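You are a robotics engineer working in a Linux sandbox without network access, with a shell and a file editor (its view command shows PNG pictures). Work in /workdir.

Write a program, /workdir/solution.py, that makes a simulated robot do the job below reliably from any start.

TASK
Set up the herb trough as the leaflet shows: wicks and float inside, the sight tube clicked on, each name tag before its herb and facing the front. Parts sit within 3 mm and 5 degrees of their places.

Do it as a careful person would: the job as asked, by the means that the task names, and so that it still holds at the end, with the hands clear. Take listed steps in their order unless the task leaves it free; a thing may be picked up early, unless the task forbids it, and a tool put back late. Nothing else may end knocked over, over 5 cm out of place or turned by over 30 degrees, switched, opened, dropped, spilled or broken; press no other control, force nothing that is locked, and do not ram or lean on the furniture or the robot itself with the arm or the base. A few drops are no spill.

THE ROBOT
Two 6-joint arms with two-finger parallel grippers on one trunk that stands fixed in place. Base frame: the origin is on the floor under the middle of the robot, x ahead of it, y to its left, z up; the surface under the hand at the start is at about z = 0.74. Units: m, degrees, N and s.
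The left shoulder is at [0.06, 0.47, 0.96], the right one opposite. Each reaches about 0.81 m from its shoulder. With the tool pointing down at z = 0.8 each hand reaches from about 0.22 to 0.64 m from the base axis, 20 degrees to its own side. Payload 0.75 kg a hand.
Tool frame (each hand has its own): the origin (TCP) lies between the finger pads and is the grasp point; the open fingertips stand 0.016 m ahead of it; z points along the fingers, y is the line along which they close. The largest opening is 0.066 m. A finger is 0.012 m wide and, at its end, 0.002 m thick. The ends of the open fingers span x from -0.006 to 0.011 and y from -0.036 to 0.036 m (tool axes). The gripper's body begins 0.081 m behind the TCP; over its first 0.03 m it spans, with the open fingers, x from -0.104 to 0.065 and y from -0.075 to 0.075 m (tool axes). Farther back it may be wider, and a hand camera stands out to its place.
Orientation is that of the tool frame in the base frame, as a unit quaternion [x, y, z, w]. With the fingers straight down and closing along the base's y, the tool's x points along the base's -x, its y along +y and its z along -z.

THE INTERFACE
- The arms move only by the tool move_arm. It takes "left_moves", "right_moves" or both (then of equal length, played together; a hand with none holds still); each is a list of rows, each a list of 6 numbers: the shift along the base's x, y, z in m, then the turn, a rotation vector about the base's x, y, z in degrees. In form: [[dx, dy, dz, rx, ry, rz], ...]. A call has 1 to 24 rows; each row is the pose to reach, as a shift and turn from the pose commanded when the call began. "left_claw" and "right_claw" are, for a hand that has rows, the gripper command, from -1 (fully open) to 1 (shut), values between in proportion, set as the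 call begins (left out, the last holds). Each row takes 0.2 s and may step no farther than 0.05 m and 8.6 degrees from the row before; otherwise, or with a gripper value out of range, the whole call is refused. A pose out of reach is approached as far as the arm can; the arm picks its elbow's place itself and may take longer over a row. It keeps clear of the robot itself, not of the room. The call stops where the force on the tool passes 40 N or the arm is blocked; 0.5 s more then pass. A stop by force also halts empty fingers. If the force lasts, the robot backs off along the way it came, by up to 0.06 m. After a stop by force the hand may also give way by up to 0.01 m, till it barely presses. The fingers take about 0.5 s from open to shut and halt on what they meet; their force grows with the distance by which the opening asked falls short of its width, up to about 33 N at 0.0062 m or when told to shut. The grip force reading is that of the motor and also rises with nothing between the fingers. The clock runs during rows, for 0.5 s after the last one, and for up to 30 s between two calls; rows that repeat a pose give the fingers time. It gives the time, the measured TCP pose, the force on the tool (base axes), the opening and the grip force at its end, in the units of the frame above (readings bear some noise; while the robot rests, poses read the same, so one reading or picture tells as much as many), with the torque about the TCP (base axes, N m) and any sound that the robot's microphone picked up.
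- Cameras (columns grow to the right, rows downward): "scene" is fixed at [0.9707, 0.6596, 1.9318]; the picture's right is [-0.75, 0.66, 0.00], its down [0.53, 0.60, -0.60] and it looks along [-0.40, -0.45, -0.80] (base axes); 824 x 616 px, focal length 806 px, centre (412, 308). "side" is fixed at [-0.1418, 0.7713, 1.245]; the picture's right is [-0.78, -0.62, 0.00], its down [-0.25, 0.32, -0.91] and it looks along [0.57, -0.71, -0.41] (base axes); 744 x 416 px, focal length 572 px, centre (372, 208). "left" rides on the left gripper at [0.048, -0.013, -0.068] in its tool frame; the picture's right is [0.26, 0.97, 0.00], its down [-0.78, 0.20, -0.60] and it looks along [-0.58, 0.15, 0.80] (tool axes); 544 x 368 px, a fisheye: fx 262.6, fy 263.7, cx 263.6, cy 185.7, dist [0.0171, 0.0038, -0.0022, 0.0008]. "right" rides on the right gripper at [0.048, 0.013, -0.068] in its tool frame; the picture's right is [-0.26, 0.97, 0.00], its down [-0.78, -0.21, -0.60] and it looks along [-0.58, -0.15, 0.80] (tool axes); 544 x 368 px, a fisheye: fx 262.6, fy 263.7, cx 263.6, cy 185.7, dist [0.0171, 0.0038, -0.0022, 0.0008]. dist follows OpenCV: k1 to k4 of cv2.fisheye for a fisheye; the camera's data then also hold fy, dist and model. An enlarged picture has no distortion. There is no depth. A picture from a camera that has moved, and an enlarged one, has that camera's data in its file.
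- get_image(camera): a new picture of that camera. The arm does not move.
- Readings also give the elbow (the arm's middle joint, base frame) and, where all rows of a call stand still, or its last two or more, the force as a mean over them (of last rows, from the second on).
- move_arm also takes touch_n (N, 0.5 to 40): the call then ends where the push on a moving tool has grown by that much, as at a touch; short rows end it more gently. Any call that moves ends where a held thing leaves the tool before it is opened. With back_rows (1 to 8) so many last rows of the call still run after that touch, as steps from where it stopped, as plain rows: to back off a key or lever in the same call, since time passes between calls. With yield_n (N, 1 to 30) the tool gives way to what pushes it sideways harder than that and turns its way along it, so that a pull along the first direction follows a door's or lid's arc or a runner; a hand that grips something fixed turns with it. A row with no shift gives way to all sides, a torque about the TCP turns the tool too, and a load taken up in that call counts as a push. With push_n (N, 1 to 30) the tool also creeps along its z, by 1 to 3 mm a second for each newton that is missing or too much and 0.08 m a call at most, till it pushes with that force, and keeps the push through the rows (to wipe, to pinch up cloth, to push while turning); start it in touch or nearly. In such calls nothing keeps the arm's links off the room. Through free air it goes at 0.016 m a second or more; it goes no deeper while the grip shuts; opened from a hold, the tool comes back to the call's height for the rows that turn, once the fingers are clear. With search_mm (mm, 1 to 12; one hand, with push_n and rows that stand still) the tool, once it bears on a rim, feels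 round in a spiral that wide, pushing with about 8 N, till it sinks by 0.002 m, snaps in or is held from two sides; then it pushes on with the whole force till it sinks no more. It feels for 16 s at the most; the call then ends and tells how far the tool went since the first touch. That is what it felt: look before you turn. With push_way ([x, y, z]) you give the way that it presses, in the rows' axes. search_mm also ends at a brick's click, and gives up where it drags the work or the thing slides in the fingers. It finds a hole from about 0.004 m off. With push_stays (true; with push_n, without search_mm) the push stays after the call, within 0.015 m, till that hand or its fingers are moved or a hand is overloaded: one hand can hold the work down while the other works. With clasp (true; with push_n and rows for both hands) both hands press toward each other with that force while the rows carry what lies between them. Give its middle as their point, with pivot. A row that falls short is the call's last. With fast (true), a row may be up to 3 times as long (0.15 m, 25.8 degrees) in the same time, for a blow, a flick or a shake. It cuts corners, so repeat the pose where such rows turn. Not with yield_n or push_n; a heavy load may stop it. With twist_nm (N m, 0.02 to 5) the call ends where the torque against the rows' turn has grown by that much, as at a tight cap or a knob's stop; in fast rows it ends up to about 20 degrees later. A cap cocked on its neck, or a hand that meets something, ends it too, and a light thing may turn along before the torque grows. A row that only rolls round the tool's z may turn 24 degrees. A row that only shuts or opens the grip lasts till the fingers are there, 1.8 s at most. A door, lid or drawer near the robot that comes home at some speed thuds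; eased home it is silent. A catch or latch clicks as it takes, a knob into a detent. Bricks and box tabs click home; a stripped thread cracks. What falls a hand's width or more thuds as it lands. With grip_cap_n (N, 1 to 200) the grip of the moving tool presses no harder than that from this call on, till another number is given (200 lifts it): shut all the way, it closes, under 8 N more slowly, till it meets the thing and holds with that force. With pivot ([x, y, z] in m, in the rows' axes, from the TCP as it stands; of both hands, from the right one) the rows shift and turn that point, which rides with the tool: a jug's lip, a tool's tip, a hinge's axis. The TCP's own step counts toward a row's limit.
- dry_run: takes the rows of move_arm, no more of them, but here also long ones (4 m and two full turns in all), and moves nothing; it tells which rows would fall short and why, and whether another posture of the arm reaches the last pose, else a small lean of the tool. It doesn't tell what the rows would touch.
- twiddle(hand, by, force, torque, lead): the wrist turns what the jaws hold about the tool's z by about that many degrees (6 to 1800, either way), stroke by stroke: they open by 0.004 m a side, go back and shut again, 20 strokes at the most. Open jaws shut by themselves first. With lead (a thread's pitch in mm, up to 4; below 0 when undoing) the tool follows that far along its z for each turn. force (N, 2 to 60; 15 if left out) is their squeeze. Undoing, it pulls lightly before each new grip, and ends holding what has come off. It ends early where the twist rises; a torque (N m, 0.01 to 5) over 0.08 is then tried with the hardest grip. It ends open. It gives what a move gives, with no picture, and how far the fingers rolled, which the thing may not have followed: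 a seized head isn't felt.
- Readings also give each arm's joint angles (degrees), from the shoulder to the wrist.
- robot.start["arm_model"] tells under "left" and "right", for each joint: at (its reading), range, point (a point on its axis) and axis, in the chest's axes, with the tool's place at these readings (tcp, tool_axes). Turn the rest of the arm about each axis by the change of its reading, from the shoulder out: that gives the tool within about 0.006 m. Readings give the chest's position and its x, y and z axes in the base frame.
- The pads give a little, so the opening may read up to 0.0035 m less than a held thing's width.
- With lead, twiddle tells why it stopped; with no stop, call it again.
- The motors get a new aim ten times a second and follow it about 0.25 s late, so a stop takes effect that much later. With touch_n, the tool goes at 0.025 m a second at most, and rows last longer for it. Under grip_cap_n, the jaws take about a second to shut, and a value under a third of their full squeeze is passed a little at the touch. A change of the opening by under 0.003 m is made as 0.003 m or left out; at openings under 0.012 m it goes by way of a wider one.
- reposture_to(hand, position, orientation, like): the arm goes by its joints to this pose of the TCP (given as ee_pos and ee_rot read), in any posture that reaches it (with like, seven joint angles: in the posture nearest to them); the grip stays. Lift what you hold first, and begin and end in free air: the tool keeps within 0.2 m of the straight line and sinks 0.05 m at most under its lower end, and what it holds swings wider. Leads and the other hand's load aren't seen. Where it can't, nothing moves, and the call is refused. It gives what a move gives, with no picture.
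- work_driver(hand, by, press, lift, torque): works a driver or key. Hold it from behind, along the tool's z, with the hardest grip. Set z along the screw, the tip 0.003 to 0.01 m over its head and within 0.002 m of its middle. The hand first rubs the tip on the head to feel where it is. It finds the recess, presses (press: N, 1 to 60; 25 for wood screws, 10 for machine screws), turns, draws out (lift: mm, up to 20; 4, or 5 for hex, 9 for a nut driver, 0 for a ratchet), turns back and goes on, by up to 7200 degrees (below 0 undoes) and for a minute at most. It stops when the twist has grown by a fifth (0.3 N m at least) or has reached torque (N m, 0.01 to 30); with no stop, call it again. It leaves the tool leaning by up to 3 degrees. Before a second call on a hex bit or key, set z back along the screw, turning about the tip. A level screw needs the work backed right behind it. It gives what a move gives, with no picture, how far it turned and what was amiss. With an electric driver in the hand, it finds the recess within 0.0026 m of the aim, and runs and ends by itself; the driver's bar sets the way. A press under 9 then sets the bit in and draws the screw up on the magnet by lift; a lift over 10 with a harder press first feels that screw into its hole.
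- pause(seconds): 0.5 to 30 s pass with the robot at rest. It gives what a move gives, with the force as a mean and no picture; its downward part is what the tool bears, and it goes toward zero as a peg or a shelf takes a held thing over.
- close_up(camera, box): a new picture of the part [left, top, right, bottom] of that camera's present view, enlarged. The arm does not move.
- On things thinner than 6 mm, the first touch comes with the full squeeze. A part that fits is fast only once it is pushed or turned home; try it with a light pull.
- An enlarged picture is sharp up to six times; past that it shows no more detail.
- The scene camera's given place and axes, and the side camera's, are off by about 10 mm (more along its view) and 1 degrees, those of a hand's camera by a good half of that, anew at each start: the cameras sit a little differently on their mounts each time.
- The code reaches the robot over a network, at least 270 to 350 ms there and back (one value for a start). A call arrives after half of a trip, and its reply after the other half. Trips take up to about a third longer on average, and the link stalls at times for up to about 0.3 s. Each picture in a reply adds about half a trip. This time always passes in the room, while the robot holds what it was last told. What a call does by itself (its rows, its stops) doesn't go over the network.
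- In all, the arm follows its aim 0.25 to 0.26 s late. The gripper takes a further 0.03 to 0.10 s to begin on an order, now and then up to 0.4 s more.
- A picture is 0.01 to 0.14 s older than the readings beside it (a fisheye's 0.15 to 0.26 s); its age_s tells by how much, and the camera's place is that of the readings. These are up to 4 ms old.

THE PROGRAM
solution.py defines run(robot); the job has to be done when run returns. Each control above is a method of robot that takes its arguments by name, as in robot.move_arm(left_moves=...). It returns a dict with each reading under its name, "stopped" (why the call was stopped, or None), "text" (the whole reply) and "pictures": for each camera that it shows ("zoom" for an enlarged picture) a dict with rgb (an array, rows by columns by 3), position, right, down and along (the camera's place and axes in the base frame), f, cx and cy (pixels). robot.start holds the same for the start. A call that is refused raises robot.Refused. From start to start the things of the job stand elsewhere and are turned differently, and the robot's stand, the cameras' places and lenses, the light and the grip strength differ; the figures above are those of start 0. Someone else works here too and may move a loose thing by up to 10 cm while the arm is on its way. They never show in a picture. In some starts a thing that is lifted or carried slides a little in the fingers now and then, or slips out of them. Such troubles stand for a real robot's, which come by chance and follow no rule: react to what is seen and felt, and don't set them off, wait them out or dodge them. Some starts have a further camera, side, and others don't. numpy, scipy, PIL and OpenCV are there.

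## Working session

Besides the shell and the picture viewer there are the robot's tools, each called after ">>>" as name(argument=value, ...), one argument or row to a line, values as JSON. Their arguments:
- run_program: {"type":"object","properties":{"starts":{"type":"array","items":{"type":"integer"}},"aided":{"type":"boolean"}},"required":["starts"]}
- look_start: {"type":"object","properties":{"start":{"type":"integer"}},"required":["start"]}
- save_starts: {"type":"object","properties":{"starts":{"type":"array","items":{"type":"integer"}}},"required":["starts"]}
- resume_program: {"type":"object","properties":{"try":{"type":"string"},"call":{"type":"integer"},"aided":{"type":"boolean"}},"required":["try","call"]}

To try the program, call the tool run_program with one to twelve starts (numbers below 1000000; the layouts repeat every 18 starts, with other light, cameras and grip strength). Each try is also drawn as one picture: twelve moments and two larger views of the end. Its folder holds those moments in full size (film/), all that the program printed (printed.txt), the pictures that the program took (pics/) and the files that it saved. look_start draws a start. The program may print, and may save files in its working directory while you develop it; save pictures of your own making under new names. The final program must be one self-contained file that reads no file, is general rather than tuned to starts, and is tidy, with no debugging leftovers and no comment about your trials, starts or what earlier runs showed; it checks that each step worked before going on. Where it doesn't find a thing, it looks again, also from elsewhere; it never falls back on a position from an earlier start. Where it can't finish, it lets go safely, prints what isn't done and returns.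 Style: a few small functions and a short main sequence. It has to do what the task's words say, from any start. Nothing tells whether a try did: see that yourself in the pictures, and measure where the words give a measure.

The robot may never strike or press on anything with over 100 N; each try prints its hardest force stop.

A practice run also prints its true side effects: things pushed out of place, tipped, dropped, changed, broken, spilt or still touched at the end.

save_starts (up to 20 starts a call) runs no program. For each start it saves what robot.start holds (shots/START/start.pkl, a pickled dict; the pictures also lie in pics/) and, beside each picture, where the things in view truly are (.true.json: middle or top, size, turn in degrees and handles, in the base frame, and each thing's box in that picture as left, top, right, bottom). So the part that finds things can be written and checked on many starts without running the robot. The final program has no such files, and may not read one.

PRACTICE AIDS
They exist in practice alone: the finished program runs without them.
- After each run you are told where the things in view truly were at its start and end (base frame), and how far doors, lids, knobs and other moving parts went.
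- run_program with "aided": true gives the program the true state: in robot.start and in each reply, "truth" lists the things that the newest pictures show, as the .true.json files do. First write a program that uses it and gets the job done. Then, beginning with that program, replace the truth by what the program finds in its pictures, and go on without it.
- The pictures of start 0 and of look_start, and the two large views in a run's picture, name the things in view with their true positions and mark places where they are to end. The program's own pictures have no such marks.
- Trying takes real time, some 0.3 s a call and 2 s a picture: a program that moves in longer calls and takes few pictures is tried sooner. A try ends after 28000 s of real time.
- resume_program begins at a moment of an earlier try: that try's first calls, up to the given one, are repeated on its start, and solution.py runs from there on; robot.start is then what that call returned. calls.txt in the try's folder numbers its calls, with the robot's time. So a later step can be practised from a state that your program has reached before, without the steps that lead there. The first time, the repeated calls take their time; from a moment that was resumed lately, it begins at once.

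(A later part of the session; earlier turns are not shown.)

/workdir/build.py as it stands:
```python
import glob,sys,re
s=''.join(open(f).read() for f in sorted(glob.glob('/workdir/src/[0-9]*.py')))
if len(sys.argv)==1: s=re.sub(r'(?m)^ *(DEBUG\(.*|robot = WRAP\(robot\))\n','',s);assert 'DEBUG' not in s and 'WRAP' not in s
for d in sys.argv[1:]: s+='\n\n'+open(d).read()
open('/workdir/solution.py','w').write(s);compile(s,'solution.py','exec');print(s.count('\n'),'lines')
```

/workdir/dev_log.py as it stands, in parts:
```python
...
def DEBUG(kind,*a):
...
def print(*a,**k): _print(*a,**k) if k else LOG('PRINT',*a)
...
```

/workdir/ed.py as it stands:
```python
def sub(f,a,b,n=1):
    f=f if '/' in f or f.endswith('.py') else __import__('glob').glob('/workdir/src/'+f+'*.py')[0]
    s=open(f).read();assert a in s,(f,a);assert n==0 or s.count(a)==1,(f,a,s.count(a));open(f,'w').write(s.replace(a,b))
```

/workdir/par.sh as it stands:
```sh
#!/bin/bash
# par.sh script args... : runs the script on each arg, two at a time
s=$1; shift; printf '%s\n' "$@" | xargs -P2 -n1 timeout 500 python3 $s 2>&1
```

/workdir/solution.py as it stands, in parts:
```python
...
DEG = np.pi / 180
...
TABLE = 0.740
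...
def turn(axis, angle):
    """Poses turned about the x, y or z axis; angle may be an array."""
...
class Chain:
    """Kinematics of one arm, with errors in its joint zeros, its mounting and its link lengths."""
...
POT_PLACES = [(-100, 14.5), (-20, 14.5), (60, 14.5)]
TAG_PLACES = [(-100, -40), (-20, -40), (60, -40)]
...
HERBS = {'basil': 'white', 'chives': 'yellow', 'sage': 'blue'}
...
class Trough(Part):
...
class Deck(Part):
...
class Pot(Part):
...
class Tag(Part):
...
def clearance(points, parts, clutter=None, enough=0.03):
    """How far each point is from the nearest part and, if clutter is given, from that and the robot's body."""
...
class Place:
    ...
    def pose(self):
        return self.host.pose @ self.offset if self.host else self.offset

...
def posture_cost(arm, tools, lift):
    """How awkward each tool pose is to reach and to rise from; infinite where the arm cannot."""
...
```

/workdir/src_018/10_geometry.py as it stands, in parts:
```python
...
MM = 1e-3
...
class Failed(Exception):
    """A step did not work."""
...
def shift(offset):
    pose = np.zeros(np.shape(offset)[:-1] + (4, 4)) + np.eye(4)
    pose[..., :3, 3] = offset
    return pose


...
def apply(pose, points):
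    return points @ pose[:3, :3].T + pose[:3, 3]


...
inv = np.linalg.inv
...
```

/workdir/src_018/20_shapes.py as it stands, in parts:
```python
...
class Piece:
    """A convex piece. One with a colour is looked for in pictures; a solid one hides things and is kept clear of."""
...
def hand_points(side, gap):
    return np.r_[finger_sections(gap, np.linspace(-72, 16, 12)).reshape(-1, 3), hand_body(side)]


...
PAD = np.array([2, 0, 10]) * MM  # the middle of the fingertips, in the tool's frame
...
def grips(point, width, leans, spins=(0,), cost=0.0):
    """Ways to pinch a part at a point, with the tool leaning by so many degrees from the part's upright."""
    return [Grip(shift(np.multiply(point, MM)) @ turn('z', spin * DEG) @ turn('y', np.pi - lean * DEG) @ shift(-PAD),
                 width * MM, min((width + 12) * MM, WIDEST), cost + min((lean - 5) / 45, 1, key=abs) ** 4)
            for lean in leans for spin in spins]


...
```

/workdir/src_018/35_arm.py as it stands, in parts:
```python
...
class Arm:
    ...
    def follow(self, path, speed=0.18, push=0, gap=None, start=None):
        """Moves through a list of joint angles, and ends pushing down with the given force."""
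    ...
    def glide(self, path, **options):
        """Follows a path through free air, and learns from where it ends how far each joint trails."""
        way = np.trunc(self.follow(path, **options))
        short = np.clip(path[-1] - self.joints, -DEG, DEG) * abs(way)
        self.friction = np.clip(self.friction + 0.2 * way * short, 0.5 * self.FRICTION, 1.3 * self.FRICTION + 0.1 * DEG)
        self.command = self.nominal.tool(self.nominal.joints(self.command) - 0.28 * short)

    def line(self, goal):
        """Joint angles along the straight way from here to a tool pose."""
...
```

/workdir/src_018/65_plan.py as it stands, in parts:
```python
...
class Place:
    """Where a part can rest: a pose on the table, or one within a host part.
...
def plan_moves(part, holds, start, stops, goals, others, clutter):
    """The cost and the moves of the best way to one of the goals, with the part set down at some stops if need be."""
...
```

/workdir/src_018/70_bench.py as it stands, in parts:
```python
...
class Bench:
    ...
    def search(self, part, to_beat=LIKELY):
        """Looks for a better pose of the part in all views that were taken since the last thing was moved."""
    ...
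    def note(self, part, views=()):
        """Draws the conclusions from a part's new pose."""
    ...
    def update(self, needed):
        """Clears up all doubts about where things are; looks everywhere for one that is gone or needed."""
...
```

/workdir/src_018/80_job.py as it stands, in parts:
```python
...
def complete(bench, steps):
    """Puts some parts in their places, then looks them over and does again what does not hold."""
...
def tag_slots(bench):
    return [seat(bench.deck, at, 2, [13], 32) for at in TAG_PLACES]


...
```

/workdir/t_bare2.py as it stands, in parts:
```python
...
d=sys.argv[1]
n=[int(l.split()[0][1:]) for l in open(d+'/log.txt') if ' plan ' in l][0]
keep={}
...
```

View /tmp/m.png

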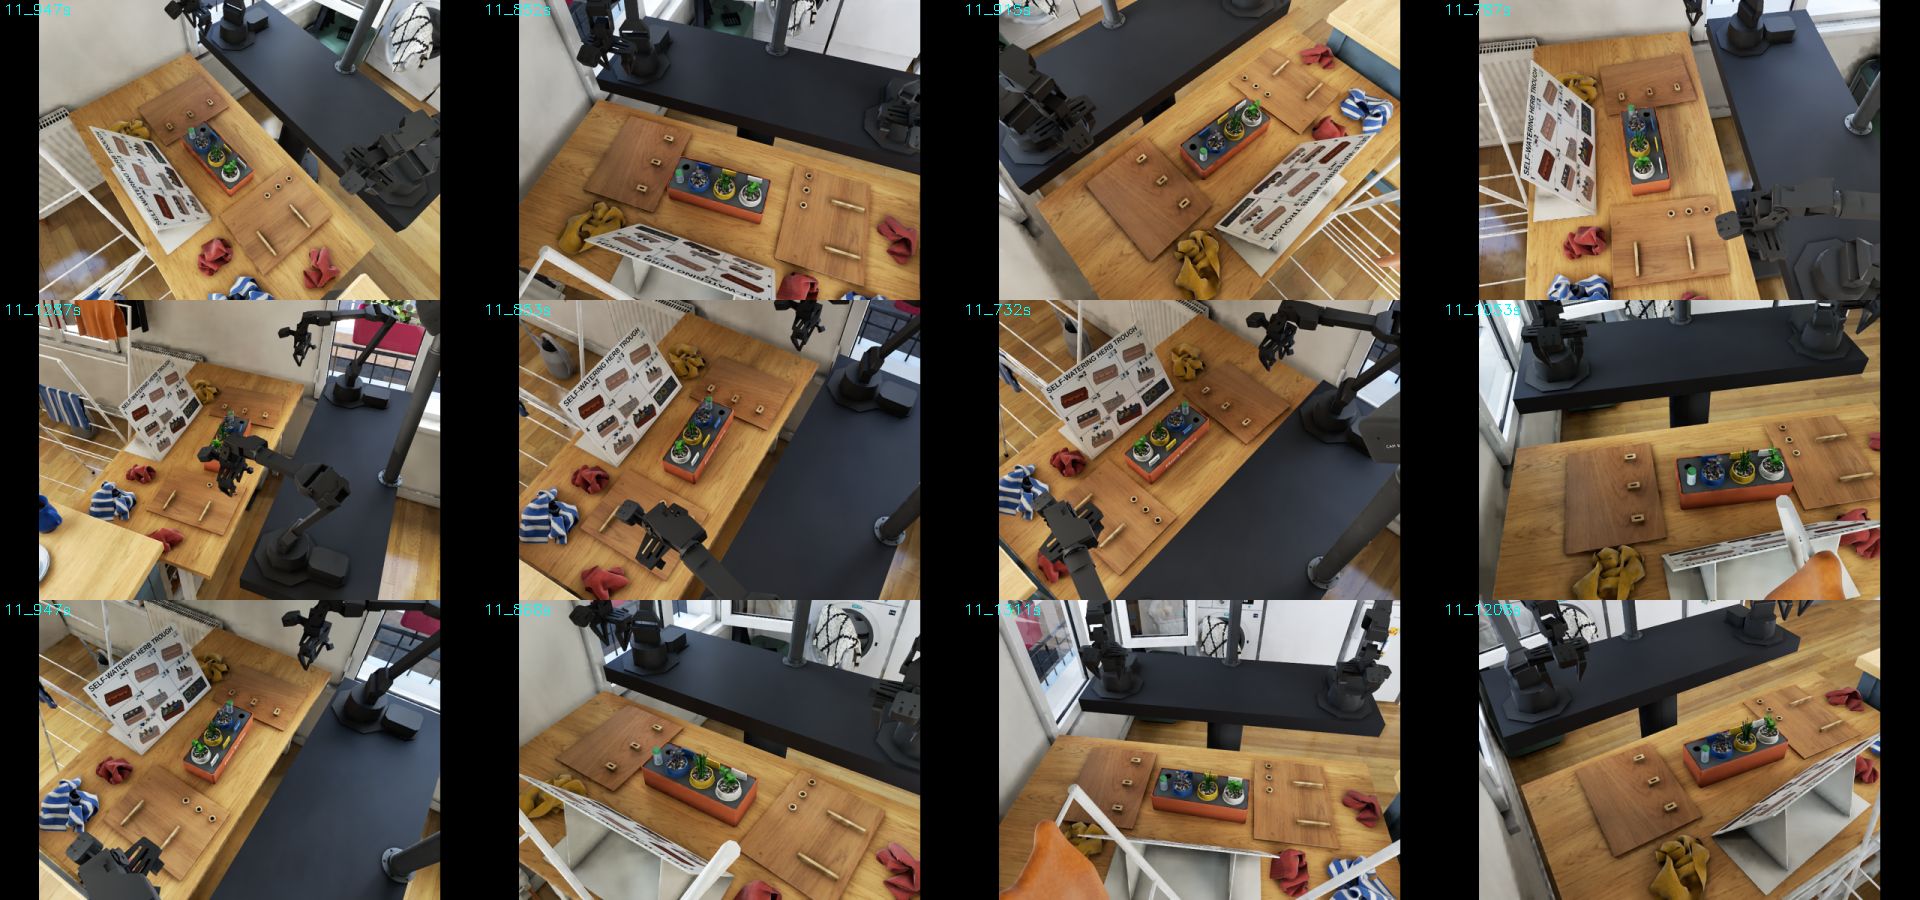

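View /workdir/runs/018_start77/film.png

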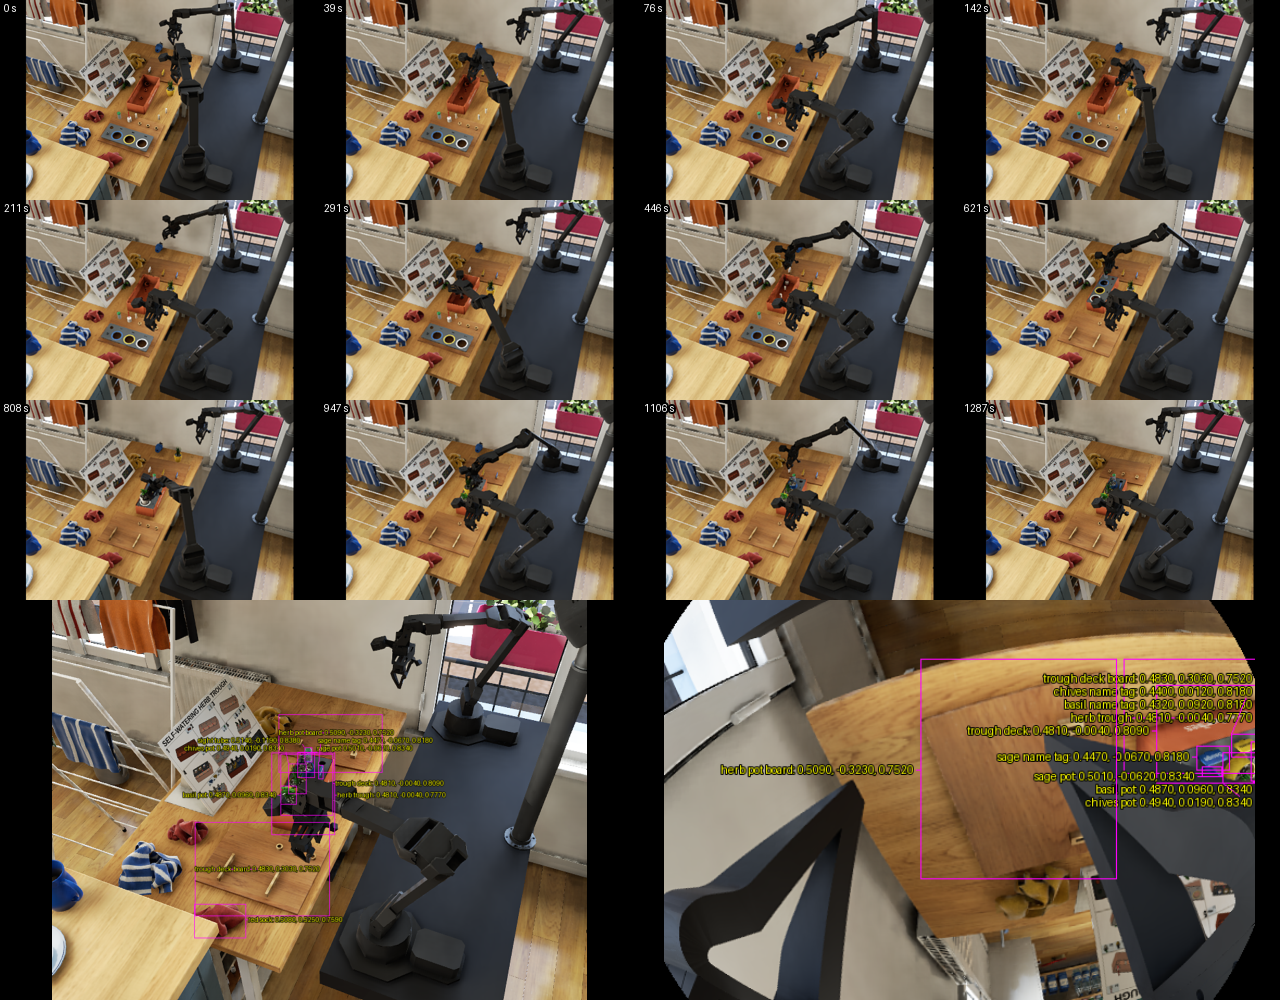

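```bash
cd /workdir; grep -E " room .*\] 0\.0[0-9]" -B1 runs/01[4-7]_*/log.txt | grep -v "^--" | sed -E 's/runs\///; s/\/log.txt//; s/ cpu.*//' | cut -c1-150
```

```text
015_start20-#123 242s plan wick 6.3 l w12 l0/e127>l0/e135 [0.32, 0.522, 0.746] l w12 l-35/e150>l54/e80 [0.33, 0.162, 0.74] l w12 l20/e116>l19/e51 [0.5
015_start20:#123 242s room [6.3, 6.1, 7.3, 9.4] 0.03 []
015_start23-#400 706s plan basil pot inf
015_start23:#400 706s room [inf, inf, inf, 10.1] 0.075 ['chives pot']
015_start23-#434 775s plan basil pot inf
015_start23:#434 775s room [inf, inf, inf, 10.1] 0.075 []
015_start24-#106 215s plan wick inf
015_start24:#106 215s room [inf, 2.8, 3.3, 5.3] 0.03 []
015_start24-#135 283s plan wick inf
015_start24:#135 283s room [5.3, 2.8, 3.4, 5.3] 0.03 []
015_start24-#162 352s plan wick inf
015_start24:#162 352s room [5.0, 2.7, 3.3, 5.3] 0.03 []
015_start24-#188 422s plan wick inf
015_start24:#188 422s room [5.2, 2.9, 3.5, 5.5] 0.03 []
015_start24-#219 507s plan wick inf
015_start24:#219 507s room [4.6, 2.8, 3.4, 5.5] 0.03 []
015_start24-#247 581s plan wick inf
015_start24:#247 581s room [5.3, 2.9, 3.5, 5.5] 0.03 []
015_start24-#276 655s plan wick inf
015_start24:#276 655s room [5.1, 2.9, 3.4, 5.5] 0.03 []
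015_start24-#305 733s plan wick inf
015_start24:#305 733s room [5.2, 3.1, 3.7, 5.8] 0.03 []
015_start24-#333 804s plan wick inf
015_start24:#333 804s room [5.3, 3.1, 3.7, 5.8] 0.03 []
015_start24-#360 875s plan wick inf
015_start24:#360 875s room [5.2, 3.2, 3.7, 5.8] 0.03 []
015_start24-#387 945s plan wick 3.7 l w12 l39/e46>l40/e63 [0.507, -0.01, 0.746]
015_start24:#387 945s room [3.7, 3.1, 3.7, 5.8] 0.03 []
015_start24-#416 1020s plan wick inf
015_start24:#416 1020s room [5.3, 3.2, 3.7, 5.8] 0.03 []
015_start24-#446 1102s plan wick inf
015_start24:#446 1102s room [inf, 3.2, 3.7, 5.8] 0.03 []
015_start24-#473 1174s plan wick 3.9 l w12 l40/e44>l40/e62 [0.507, -0.009, 0.746]
015_start24:#473 1174s room [3.9, 3.2, 3.7, 5.8] 0.03 []
015_start24-#501 1245s plan wick 3.9 l w12 l39/e43>l40/e62 [0.508, -0.009, 0.746]
015_start24:#501 1245s room [3.9, 3.2, 3.7, 5.8] 0.03 []
015_start24-#526 1312s plan wick 3.9 l w12 l40/e43>l39/e62 [0.508, -0.009, 0.746]
015_start24:#526 1312s room [3.9, 3.2, 3.7, 5.8] 0.03 []
015_start28-#112 223s plan wick inf
015_start28:#112 223s room [inf, 4.2, 4.0, 5.4] 0.045 []
015_start28-#141 298s plan wick inf
015_start28:#141 298s room [inf, 4.2, 4.0, 5.4] 0.045 []
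015_start28-#175 393s plan wick inf
015_start28:#175 393s room [inf, 4.2, 4.0, 5.4] 0.045 []
015_start28-#216 504s plan wick inf
015_start28:#216 504s room [inf, 4.1, 4.0, 5.4] 0.045 []
015_start28-#261 621s plan wick inf
015_start28:#261 621s room [inf, 4.0, 4.1, 5.4] 0.03 []
015_start28-#296 713s plan wick inf
015_start28:#296 713s room [inf, 4.0, 3.9, 5.4] 0.045 []
015_start28-#327 796s plan wick inf
015_start28:#327 796s room [inf, 4.0, 4.1, 5.4] 0.03 []
015_start28-#363 877s plan wick inf
015_start28:#363 877s room [inf, 3.9, 4.1, 5.4] 0.03 []
015_start28-#398 960s plan wick inf
015_start28:#398 960s room [inf, 3.7, 4.0, 5.3] 0.03 []
015_start28-#433 1056s plan wick inf
015_start28:#433 1056s room [inf, 3.7, 4.0, 5.3] 0.03 []
015_start28-#471 1152s plan wick inf
015_start28:#471 1152s room [inf, 3.7, 3.9, 5.2] 0.03 []
015_start28-#515 1263s plan wick inf
015_start28:#515 1263s room [inf, 3.6, 3.8, 5.1] 0.03 []
015_start28-#550 1344s plan wick inf
015_start28:#550 1344s room [inf, 3.5, 3.8, 5.1] 0.03 []
015_start28-#577 1417s plan wick inf
015_start28:#577 1417s room [inf, 3.6, 3.9, 5.1] 0.03 []
015_start28-#615 1530s plan wick inf
015_start28:#615 1530s room [inf, 3.6, 3.9, 5.1] 0.03 []
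015_start28-#641 1603s plan wick inf
015_start28:#641 1603s room [inf, 3.6, 3.9, 5.1] 0.03 []
015_start29-#474 900s plan basil tag 3.4 r w44 l-44/e112>l-45/e47 [0.463, 0.036, 0.8]
015_start29:#474 900s room [3.4, 3.0, 3.2, 5.1] 0.03 []
015_start32-#103 230s plan wick inf
015_start32:#103 230s room [inf, 4.7, 4.6, 6.3] 0.045 []
015_start32-#132 302s plan wick inf
015_start32:#132 302s room [inf, 4.8, 4.6, 6.3] 0.045 []
015_start32-#159 372s plan wick inf
015_start32:#159 372s room [inf, 4.7, 4.6, 6.2] 0.045 []
015_start32-#192 456s plan wick inf
015_start32:#192 456s room [inf, 4.8, 4.5, 6.3] 0.045 []
015_start32-#231 571s plan wick inf
015_start32:#231 571s room [inf, 4.3, 4.6, 6.3] 0.03 []
015_start32-#258 641s plan wick inf
015_start32:#258 641s room [inf, 4.3, 4.6, 6.2] 0.03 []
015_start32-#289 723s plan wick inf
015_start32:#289 723s room [inf, 4.9, 4.6, 6.3] 0.045 []
015_start32-#317 787s plan wick inf
015_start32:#317 787s room [inf, 4.7, 4.8, 6.5] 0.03 []
015_start32-#344 864s plan wick inf
015_start32:#344 864s room [inf, 5.1, 4.9, 6.6] 0.045 []
015_start32-#382 968s plan wick inf
015_start32:#382 968s room [inf, 5.1, 4.9, 6.5] 0.045 []
015_start32-#412 1052s plan wick inf
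015_start32:#412 1052s room [inf, 5.3, 4.8, 6.6] 0.045 []
015_start32-#441 1133s plan wick inf
015_start32:#441 1133s room [inf, 5.3, 4.8, 6.6] 0.045 []
015_start32-#474 1223s plan wick inf
015_start32:#474 1223s room [inf, 5.2, 4.8, 6.5] 0.045 []
015_start32-#504 1312s plan wick inf
015_start32:#504 1312s room [inf, 5.2, 4.8, 6.5] 0.045 []
015_start32-#531 1383s plan wick inf
015_start32:#531 1383s room [inf, 5.2, 4.9, 6.6] 0.045 []
015_start32-#559 1455s plan wick inf
015_start32:#559 1455s room [inf, 5.2, 5.0, 6.8] 0.045 []
015_start35-#678 1301s plan chives tag 3.1 r w44 l-45/e119>l-45/e47 [0.502, 0.014, 0.8]
015_start35:#678 1301s room [3.1, 2.7, 3.1, 5.1] 0.03 []
016_start40-#352 622s plan basil tag 3.5 r w44 l34/e109>l34/e44 [0.454, 0.04, 0.8]
016_start40:#352 622s room [3.5, 2.8, 3.1, 5.0] 0.03 []
016_start42-#118 246s plan wick inf
016_start42:#118 246s room [inf, 2.8, 3.3, 5.3] 0.03 []
016_start45-#492 927s plan chives tag 4.0 r w44 l-49/e119>l-50/e46 [0.519, 0.021, 0.799]
016_start45:#492 927s room [4.0, 3.6, 3.7, 5.3] 0.03 []
016_start46-#174 400s plan wick inf
016_start46:#174 400s room [inf, 4.0, 3.8, 5.4] 0.045 []
016_start50-#107 226s plan wick inf
016_start50:#107 226s room [inf, 4.2, 4.7, 6.3] 0.03 []
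016_start50-#126 270s plan wick 3.8 l w12 l44/e47>l45/e53 [0.485, -0.083, 0.746]
016_start50:#126 270s room [3.8, 3.7, 4.1] 0.03 []
016_start50-#258 509s plan deck inf
016_start50:#258 509s room [inf, 4.1, 4.1] 0.03 []
016_start53-#132 266s plan wick 9.6 l w12 l13/e38>l20/e89 [0.423, 0.114, 0.746] l w12 l-35/e100>l54/e78 [0.342, 0.156, 0.74] l w12 l-19/e95>l-19/e48 [
016_start53:#132 266s room [8.0, 8.0, 8.2, 10.3] 0.075 []
017_start38-#124 252s plan wick 6.4 l w12 l2/e126>l0/e102 [0.338, 0.138, 0.746] l w12 l-35/e84>l54/e76 [0.348, 0.156, 0.74] l w12 l-19/e89>l-19/e50 [0
017_start38:#124 252s room [6.4, 6.4, 7.0, 9.5] 0.03 []
017_start38-#147 293s plan wick 4.2 l w12 l-35/e85>l54/e83 [0.396, 0.15, 0.74] l w12 l-19/e95>l-19/e50 [0.526, 0.074, 0.745]
017_start38:#147 293s room [4.2, 4.0, 4.7, 7.2] 0.03 []
017_start64-#113 224s plan wick inf
017_start64:#113 224s room [inf, 3.8, 4.0, 5.4] 0.03 []
017_start64-#140 296s plan wick inf
017_start64:#140 296s room [inf, 3.0, 3.3] 0.03 []
017_start66-#368 649s plan chives pot inf
017_start66:#368 649s room [inf, inf, 8.1, 10.0] 0.045 []
017_start68-#126 278s plan wick inf
017_start68:#126 278s room [inf, 4.2, 4.6, 6.3] 0.03 []
017_start68-#144 322s plan wick 4.0 l w12 l44/e45>l45/e52 [0.488, -0.082, 0.746]
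017_start68:#144 322s room [4.0, 3.8, 4.2] 0.03 []
017_start68-#319 634s plan deck inf
017_start68:#319 634s room [inf, 4.3, 4.2] 0.045 []
017_start71-#585 1164s plan chives tag 3.7 r w44 l-45/e119>l-45/e43 [0.505, 0.019, 0.8]
017_start71:#585 1164s room [3.7, 3.2, 3.3, 5.1] 0.03 []
```

```bash
cd /workdir; cat fake.py; head -c 600 runs/018_start77/calls.txt; grep -il "thud" runs/018_*/calls.txt
```

```text
# dev only: runs solution.py's logic against a kinematic stand-in after replaying a recorded survey
import sys,os,pickle,time,numpy as np
os.environ['OPENBLAS_NUM_THREADS']='1'
sys.path.insert(0,'/workdir')
from rec import Replay,End
G={'__name__':'sol'};exec(compile(open('/workdir/solution.py').read(),'/workdir/solution.py','exec'),G);globals().update({k:v for k,v in G.items() if k[0]!='_'})
class Fake:
    class Refused(Exception): pass
    def __init__(s,d,trouble=0):
        s.R=Replay(d);s.start=s.R.start;s.n=0;s.t=0;s.N=sorted(s.R.files)[27]+1;s.cmd={};s.true=None;s.held={};s.rng=np.random.default_rng(trouble);s.trouble=trouble;s.gap={'left':.066,'right':.066}
        s.arms=[Arm(s,n) for n in('left','right')];s.r=dict(s.start);s.cmd={a.name:a.command for a in s.arms};s.pic=s.R.get(s.N-1)['pictures']['zoom'];s.d=d;s.cal(s.arms,[])
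    def cal(s,arms,V):
        for a,(c,m,rm) in zip(arms,pickle.load(open(s.d+'/cal.pkl','rb'))): a.chain=Chain(a.shoulder);a.chain.__dict__=c;a.mount=m;a.read_mount=rm
        for v in V: v.locate()
    def views(s,arms):
        V=[];old=[a.reading for a in arms]
        for n,(name,k,r) in enumerate(s.R.L[:s.N]):
            for a in arms:
                if a.name+'_moves' in k: a.reading=r
                if k.get('camera')==a.name: V.append(View(a,s.R.get(n)['pictures']['zoom']))
        for a,r in zip(arms,old): a.reading=r
        return V
    def move_arm(s,**k):
        s.n+=1
        if s.true is None and 'b' in G['_D'] and G['_D']['b'].clutter: s.true={p:p.pose for p in G['_D']['b'].parts if p.pose is not None}
        if s.true and s.trouble==200:
            b=G['_D']['b']
            if b.float in b.assembly: s.trouble=0;s.true[b.deck]=pickle.load(open('/tmp/askew.pkl','rb'));b.doubtful.add(b.deck)
        elif s.true and s.trouble>=100:
            s.trouble=0
            for p in G['_D']['b'].tags: s.true[p]=shift([*(p.pose[:2,3]+s.rng.uniform(-.03,.03,2)),BOARD])@turn('z',s.rng.uniform(0,7))@p.stances[s.rng.integers(1,3)]
        for a in s.arms:
            if a.name+'_moves' not in k: continue
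            rows=np.array(k[a.name+'_moves']);d=np.diff(np.r_[0*rows[:1],rows],axis=0);assert len(rows)<=24 and norm(d[:,:3]).max()<=.05;s.t+=.2*len(rows)+.9
            s.cmd[a.name]=moved(s.cmd[a.name],rows[-1]*[1,1,1,DEG,DEG,DEG]);q=a.nominal.joints(s.cmd[a.name]);q=q-a.sag(q-a.sag(q));q=np.clip(a.joints,q-a.FRICTION,q+a.FRICTION)
            if a.name in s.held:
                p,H=s.held[a.name];T=a.chain.tool(q)@H;fl=G['_D'].get('floor')
                e=None if fl is None else apply(fl,p.middle)-apply(T,p.middle)
                if fl is not None and norm(e[:2])<.01 and e[2]>0: q=a.chain.joints(shift(e[2]*Z)@a.chain.tool(q)) if e[2]<.002 else a.chain.joints(shift((apply(fl,p.middle)-apply(s.true[p],p.middle))*Z)@a.tool)
                M=a.chain.tool(q)@H@inv(s.true[p]);b=G['_D']['b']
                for m in b.assembly if p is b.host else [p]: s.true[m]=shift(((M@s.true[p])-s.true[p])[:3,3]*[1,1,0])@s.true[m] if p is b.host else M@s.true[m]
                if s.trouble and s.rng.random()<.01: print('  [slip]',p.name);s.true[p]=shift(s.rng.uniform(-.02,.02,3)*[1,1,0])@s.origin;del s.held[a.name];s.gap[a.name]=0
            T=a.chain.tool(q)
            if a.name+'_claw' in k:
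                g=(1-k[a.name+'_claw'])/2*.066;assert -1e-9<=g<=.0661
                if g<.001 and a.name not in s.held:
                    for p,P in s.true.items():
                        for gr in getattr(p,'grips',[])+getattr(p,'handles',[]):
                            if (abs(P@p.symmetries@gr.tool-T)*[1,1,1,20]).max((1,2)).min()<.08: s.held[a.name]=(p,inv(T)@P);s.gap[a.name]=gr.width-.001;s.origin=P
                    if a.name not in s.held: s.gap[a.name]=0
                elif g>=.001: s.held.pop(a.name,None);s.gap[a.name]=g
            T=a.nominal.tool(q);s.r={**s.r,a.name+'_ee_pos':T[:3,3],a.name+'_ee_rot':Rotation.from_matrix(T[:3,:3]).as_quat(),a.name+'_finger_gap':s.gap[a.name],'text':'heard: snap' if s.held and 'floor' in G['_D'] and abs(s.true[[*s.held.values()][0][0]]-G['_D']['floor'])[:3,3].max()<.002 and G['_D']['floor'][2,3]>.8 else ''};a.reading=s.r
        return s.r
    def close_up(s,camera,box):
        s.n+=1
        a=[a for a in s.arms if a.name==camera][0];C=a.read_pose()@a.read_mount;L=a.lens;c=np.array([L['cx'],L['cy']]);b=(np.reshape(box,(2,2))-c)/L['f'];b=np.tan(b);f=544/(b[1]-b[0]).max()
        return {'pictures':{'zoom':dict(rgb=s.pic['rgb'],position=C[:3,3],right=C[:3,0],down=C[:3,1],along=C[:3,2],f=f,cx=-b[0,0]*f,cy=-b[0,1]*f)}}
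def patch(F):
    real={k:G[k] for k in('fit','seek','find')}
    def mk(name,reach):
        def f(part,views,others,*a,**k):
            if F.true is None: return real[name](part,views,others,*a,**k)
            if part not in F.true: return .1
            C=F.true[part]@part.symmetries;old=part.pose;T=C[abs(C-(np.eye(4) if old is None else old)).sum((1,2)).argmin()]
            if name!='find' and norm((T-old)[:3,3])>reach: return .1
            part.pose=T;n=sum(len(outline(part,v,others)[0]) for v in views)
            if n<8: part.pose=None if name=='find' else old
            return .9*min(1,n/14)
        G[name]=f
    fl=G['face_lettering'];G['face_lettering']=lambda *a:fl(*a) if F.true is None else None
    mk('fit',.005);mk('seek',.015);mk('find',9)
if __name__=='__main__':
    a=sys.argv[1].split(':');d=os.path.abspath(a[0] if '/' in a[0] else f'runs/006_start{a[0]}');o='/tmp/fake_'+d.split('start')[-1];os.makedirs(o,exist_ok=True);os.chdir(o);F=Fake(d,int(a[1]) if a[1:] else 0);patch(F)
    G['calibrate']=F.cal;lk=Arm.look;Q=[]
    def look(a,*x):
        if F.true is not None: return lk(a,*x)
        if not Q: Q.extend(F.views(G['_D']['b'].arms))
        return Q.pop(0)
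    Arm.look=look
    G['overlay']=lambda *a:np.zeros((2,2,3),np.uint8)
    G['run'](F);print(sys.argv[1],'calls',F.n,'sim %.0f cpu %.0f'%(F.t,time.process_time()))
1 4.0 s move_arm
2 6.2 s move_arm
3 8.2 s move_arm
4 8.6 s close_up
5 11.1 s move_arm
6 11.6 s close_up
7 14.0 s move_arm
8 14.5 s close_up
9 17.4 s move_arm
10 17.8 s close_up
11 20.1 s move_arm
12 20.4 s close_up
13 23.3 s move_arm
14 23.9 s close_up
15 27.4 s move_arm
16 27.8 s close_up
17 30.3 s move_arm
18 30.7 s close_up
19 34.6 s move_arm
20 35.1 s close_up
21 39.4 s move_arm
22 39.8 s close_up
23 42.7 s move_arm
24 43.1 s close_up
25 45.6 s move_arm
26 46.0 s close_up
27 51.7 s move_arm
28 52.1 s close_up
29 55.8 s move_arm
30 56.1 s close_up
31 59.1 s move_arm
32 61.0 s move_arm
33 61
```

```bash
cd /workdir; python3 - <<'E'
import glob,re
for f in sorted(glob.glob('runs/01[67]_*/log.txt')):
    cur=None
    for l in open(f):
        m=re.search(r'plan deck (\S+) (\w) w31 (\S+) (\[.*?\])',l)
        if m:
            if cur: print(*cur)
            cur=[f[5:16],m[1],m[3]];n=0
        elif cur and ' plan ' in l: print(*cur);cur=None
        elif cur:
            if 'grip gap' in l: cur.append('F'+l.split()[-1])
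            if 'hold deck' in l and n<3: n+=1;cur.append(l.split('|')[1].split()[1])
            if ' feel' in l: cur.append('feel')
            if 'PRINT' in l: cur.append('!')
E
```

```text
016_start40 2.1 l35/e98>l35/e49 F33.1 0.5 -0.7 0.8 feel
016_start42 1.6 l-15/e113>l-15/e52 F32.8 0.0 2.5 0.1
016_start43 2.0 l35/e80>l35/e52 F28.2 1.1 !
016_start43 2.4 l-30/e83>l-30/e47 F28.2 -0.2 -1.0 -0.1
016_start44 1.6 l20/e117>l20/e52 F20.8 0.2 -0.0 -0.1
016_start45 2.0 l35/e96>l35/e53 F25.7 -1.3 0.2 -0.0
016_start46 1.8 l20/e98>l20/e63 F32.1 -0.3 -0.2 0.0 feel
016_start50 3.7 l45/e91>l45/e41 F33.3 -0.1 -0.3 -0.1 feel feel feel feel !
016_start50 1.0 l0/e70>l0/e68 F32.8 1.1 0.0 0.0 feel feel feel
016_start51 1.5 l5/e131>l5/e54 F21.7 0.4 -0.3 0.0
016_start52 3.7 l45/e82>l45/e42 F32.4 -1.0 0.4 -0.1 feel
016_start53 1.8 l30/e105>l30/e52 F33.1 0.4 -0.2 0.3 feel
017_start37 1.5 l-10/e126>l-10/e52 F20.6 0.2 0.1 0.1 feel
017_start38 1.8 l30/e95>l30/e50 F33.2 -0.6 0.3 0.1 feel feel
017_start39 1.5 l-5/e129>l-5/e53 F25.4 3.9 11.1 6.2 !
017_start39 1.5 l10/e127>l9/e57 F24.4 0.8 -0.1 0.1
017_start47 2.2 l35/e99>l34/e47 F33.1 0.3 -0.7 0.6 feel
017_start49 2.0 l35/e100>l34/e50 F32.4 0.1 -3.6 0.6
017_start54 1.6 l20/e115>l19/e56 F20.9 -0.0 -0.4 -0.2
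017_start61 2.0 l35/e80>l35/e51 F32.8 -0.8 -0.4 0.1
017_start64 1.5 l10/e98>l9/e58 F24.7 0.6 -0.4 -0.0
017_start66 2.0 l35/e99>l35/e52 F21.1 0.0 -0.0 0.1 feel
017_start68 3.2 l45/e91>l45/e44 F22.3 0.0 !
017_start68 3.7 l40/e73>l44/e44 F23.1 -0.9 1.1 0.0 feel feel feel !
017_start71 1.8 l30/e104>l30/e52 F25.4 0.3 -0.2 0.1
```

```bash
cd /workdir; python3 - <<'E'
from ed import sub
sub('80',"""def grasp(bench, arm, part, grip, lift):
    def tool(distance=0.0):
""",'''def reach(bench, arm, part, grip, lift):
    """Comes down on a part with open fingers, after a last look at it."""

    def tool(distance=0.0):
''')
sub('80',"""    if apply(tool(), hand_points(arm.side, grip.width))[:, 2].min() < apply(part.pose, part.skin)[:, 2].min() + 1.3 * MM:
        arm.follow(arm.line(shift(-2.5 * MM * Z) @ tool()), speed=0.03)  # a flat thing is taken with the fingertips on the table
    DEBUG('at', part, arm, tool(), PAD)
""","""

def grasp(bench, arm, part, grip, lift):
    reach(bench, arm, part, grip, lift)
    tool = part.pose @ grip.tool
    if apply(tool, hand_points(arm.side, grip.width))[:, 2].min() < apply(part.pose, part.skin)[:, 2].min() + 1.3 * MM:
        arm.follow(arm.line(shift(-2.5 * MM * Z) @ tool), speed=0.03)  # a flat thing is taken with the fingertips on the table
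    DEBUG('at', part, arm, tool, PAD)
""")
sub('80',"inv(arm.tool) @ tool() @ shift(PAD)","inv(arm.tool) @ tool @ shift(PAD)")
sub('80',"""def let_go(bench):
""",'''def push(bench, goal):
    """Slides the trough away from the robot, with both fingertips against its front wall."""
    deck = bench.deck
    _, moves = plan_moves(deck, list(itertools.product(bench.arms, deck.pushes)), Place(deck.pose), [], [goal], [], bench.clutter)
    DEBUG('plan', deck, _, moves)
    if not moves:
        raise Failed('the front of the trough is out of reach')
    arm, grip = moves[0][:2]
    reach(bench, arm, deck, grip, goal.lift)
    way = (goal.pose - deck.pose)[0, 3] * X
    arm.follow(arm.line(shift(way) @ arm.tool), speed=0.04)
    deck.pose = shift(way - 10 * MM * X) @ deck.pose
    bench.note(deck)
    arm.glide(arm.line(shift(goal.lift * Z - 15 * MM * X) @ arm.tool), speed=0.06)


def let_go(bench):
''')
sub('80',"""def seat(host""",'''def move_back(bench):
    """Brings the trough back to about where it stood before it was dragged."""
    goal = Place(shift(bench.pulled * X) @ bench.deck.pose, lift=0.06)
    for _ in range(3):
        try:
            push(bench, goal)
        except Failed as trouble:
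            print(f'Trying again: {trouble}.')
            let_go(bench)
        bench.update(bench.deck)
        if (goal.pose - bench.deck.pose)[0, 3] < 0.03:
            return
    print('The trough stands nearer to the robot than it did.')


def seat(host''')
sub('80',"""    complete(bench, [*zip(bench.pots, holes), *zip(bench.tags, tag_slots(bench))])
""","""    planting = [*zip(bench.pots, holes), *zip(bench.tags, tag_slots(bench))]
    complete(bench, planting)
    if bench.pulled > 0.04:
        move_back(bench)
        complete(bench, planting)
""")
sub('20',"""(0, 180), abs(x) / 60)]

    def __init__(self):
        pieces = [Piece('grey'""","""(0, 180), abs(x) / 60)]
    pushes = [*grips((-5, -76, -12), 50, range(25, 51, 5), [90]), *grips((-5, -76, -12), 50, range(-50, -24, 5), [270])]

    def __init__(self):
        pieces = [Piece('grey'""")
E
grep -n "def stance_cost" -A5 src/65_plan.py
```

```text
68:    def stance_cost(*up):
69-        hands, floor = [hand_points(arm.side, grip.width) for arm, grip in holds], (part.skin @ up).min()
70-        return np.array([0.5 + grip.cost / 2 + nearness_cost(hand, carried(tools, hand) @ up - floor)
71-                         for (_, grip), tools, hand in zip(holds, turned, hands)])
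72-
73-    costs = np.array([stance_cost(*place.pose[2, :3].round(3)) for place in places])
```

```bash
cd /workdir; python3 - <<'E'
from ed import sub
sub('20',"""    pushes = [*grips((-5, -76, -12), 50, range(25, 51, 5), [90]), *grips((-5, -76, -12), 50, range(-50, -24, 5), [270])]
""","")
sub('20',"""11.2, range(-40, 41, 10), (0, 180), abs(x) / 60)]
""","""11.2, range(-40, 41, 10), (0, 180), abs(x) / 60)]
    pushes = grips((-5, -76, 35), 50, range(30, 51, 5), [90])
""")
sub('80',"""    deck = bench.deck
    _, moves = plan_moves(deck, list(itertools.product(bench.arms, deck.pushes)), Place(deck.pose), [], [goal], [], bench.clutter)
    DEBUG('plan', deck, _, moves)
""","""    trough, deck = bench.trough, bench.deck
    holds = list(itertools.product(bench.arms, trough.pushes))
    _, moves = plan_moves(trough, holds, Place(trough.pose, lift=goal.lift), [], [goal], [], bench.clutter)
    DEBUG('plan', trough, _, moves)
""")
sub('80',"""    reach(bench, arm, deck, grip, goal.lift)
    way = (goal.pose - deck.pose)[0, 3] * X
""","""    reach(bench, arm, deck, grip._replace(tool=inv(bench.assembly[deck]) @ grip.tool), goal.lift)
    way = (goal.pose - trough.pose)[0, 3] * X
""")
sub('80',"@ bench.deck.pose, lift=0.06)","@ bench.trough.pose, lift=0.08)")
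sub('80',"(goal.pose - bench.deck.pose)[0, 3] < 0.03","(goal.pose - bench.trough.pose)[0, 3] < 0.03")
E
python3 build.py; cat > t_push.py <<'E'
G={};exec(open('solution.py').read(),G);globals().update(G)
T,D=Trough(),Deck();T.pose=np.eye(4);D.pose=shift(58*MM*Z);P=[T,D]
for h,a,b in zip(HERBS,POT_PLACES,TAG_PLACES):
    p,t=Pot(h),Tag(h);p.pose=D.pose@shift(np.r_[a,-21]*MM);t.pose=D.pose@shift(np.r_[b,2]*MM);P+=[p,t]
class A: pass
for g in T.pushes:
    out=[]
    for side in(1,-1):
        a=A();a.side=side;a.shoulder=np.array([.06,.47*side,.96]);a.chain=Chain(a.shoulder);a.tried=[]
        pts=np.concatenate([apply(shift(z*Z)@g.tool,hand_points(side,g.opening)) for z in np.arange(0,.081,.005)])
        out.append([round(1e3*clearance(pts,Q).min(),1) for Q in(P[:1],P[3::2],P[2::2])])
        out.append(posture_cost(a,np.array([shift([x,y,TABLE])@turn('z',w*DEG)@g.tool for x,y,w in((.37,0,-90),(.56,0,-97),(.56,0,-85),(.5,-.11,-85),(.42,-.11,-85))]),.08).round(1))
    print(g.tool[:3,2].round(2),g.tool[:3,0].round(2),round(g.cost,2),*out)
E
python3 t_push.py | sed 's/np.float64//g'
```

```text
1756 lines
[ 0.    0.5  -0.87] [-0.   -0.87 -0.5 ] 0.1 [(6.8), (25.8), (30.0)] [0.1 0.1 0.6 inf inf] [(6.8), (25.8), (30.0)] [0.1 inf 0.1 0.1 0.1]
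[ 0.    0.57 -0.82] [-0.   -0.82 -0.57] 0.2 [(6.6), (25.6), (30.0)] [0.1 0.1 0.2 inf inf] [(6.6), (25.6), (30.0)] [0.1 1.8 0.1 0.1 0.1]
[ 0.    0.64 -0.77] [-0.   -0.77 -0.64] 0.37 [(6.5), (25.5), (30.0)] [0.2 0.2 0.2 inf inf] [(6.5), (25.5), (30.0)] [0.2 0.8 0.2 0.2 0.2]
[ 0.    0.71 -0.71] [-0.   -0.71 -0.71] 0.62 [(6.5), (25.5), (30.0)] [0.2 0.2 0.3 inf inf] [(6.5), (25.5), (30.0)] [0.2 0.5 0.2 0.2 0.2]
[ 0.    0.77 -0.64] [-0.   -0.64 -0.77] 1.0 [(6.5), (25.5), (30.0)] [0.3 0.3 0.3 inf inf] [(6.5), (25.5), (30.0)] [0.3 0.5 0.3 0.3 0.3]
```

```bash
cd /workdir; python3 - <<'E'
from ed import sub
sub('20',"range(30, 51, 5), [90])","range(20, 46, 5), [90])")
E
python3 build.py; python3 t_push.py | sed 's/np.float64//g' | head -3; python3 build.py dev_log.py; ./par.sh fake.py runs/016_start50 runs/017_start64 | tail -8; grep -A12 "plan trough" /tmp/fake_50/log.txt | tail -16 | cut -c1-140
```

```text
1756 lines
[ 0.    0.34 -0.94] [-0.   -0.94 -0.34] 0.01 [(5.5), (23.7), (22.0)] [0.  0.2 inf inf inf] [(5.5), (23.7), (21.9)] [0.  inf 1.3 0.  0. ]
[ 0.    0.42 -0.91] [-0.   -0.91 -0.42] 0.04 [(7.0), (26.0), (30.0)] [0.1 0.1 2.  inf inf] [(7.0), (26.0), (30.0)] [0.1 inf 0.2 0.1 0.1]
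[ 0.    0.5  -0.87] [-0.   -0.87 -0.5 ] 0.1 [(6.8), (25.8), (30.0)] [0.1 0.1 0.6 inf inf] [(6.8), (25.8), (30.0)] [0.1 inf 0.1 0.1 0.1]
1815 lines
{'The herb trough is set up.': 1}
{'The trough stands nearer to the robot than it did.': 1, 'The herb trough is set up.': 1}
#502 874s find deck 0.90 ([0.442, -0.102, 0.81], '')
#509 892s   confirm deck 3 0.90 (0.0 0.0 0.0|0.0 -0.0 -0.0)
#509 892s   confirm deck 3 0.90 (0.0 0.0 0.0|0.0 -0.0 -0.0)
#509 892s plan trough 2.0 r w50 l34/e107>l34/e99 [0.502, -0.101, 0.74] cpu 59
#511 894s   confirm deck 1 0.90 (0.0 0.0 0.0|0.0 -0.0 -0.0)
#525 929s   confirm deck 3 0.00 (0.0 0.0 0.0|0.0 0.0 0.0)
#525 929s   confirm deck 3 0.00 (0.0 0.0 0.0|0.0 0.0 0.0)
#525 929s find deck 0.90 ([0.442, -0.102, 0.81], '')
#532 947s   confirm deck 3 0.90 (0.0 0.0 0.0|0.0 -0.0 -0.0)
#532 947s   confirm deck 3 0.90 (0.0 0.0 0.0|0.0 -0.0 -0.0)
#532 947s PRINT The trough stands nearer to the robot than it did.
#541 970s   confirm deck 3 0.90 (0.0 0.0 0.0|0.0 -0.0 -0.0)
#541 970s   confirm basil pot 3 0.90 (0.0 0.0 -0.0|0.0 0.0 0.0)
#541 970s   holds basil pot (-0.2 -0.2 0.0|0.0 -0.0 -0.1)
#541 970s   confirm chives pot 3 0.90 (0.0 0.0 -0.0|0.0 0.0 -0.0)
#541 970s   holds chives pot (-0.4 0.2 -0.0|0.1 0.1 0.0)
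```

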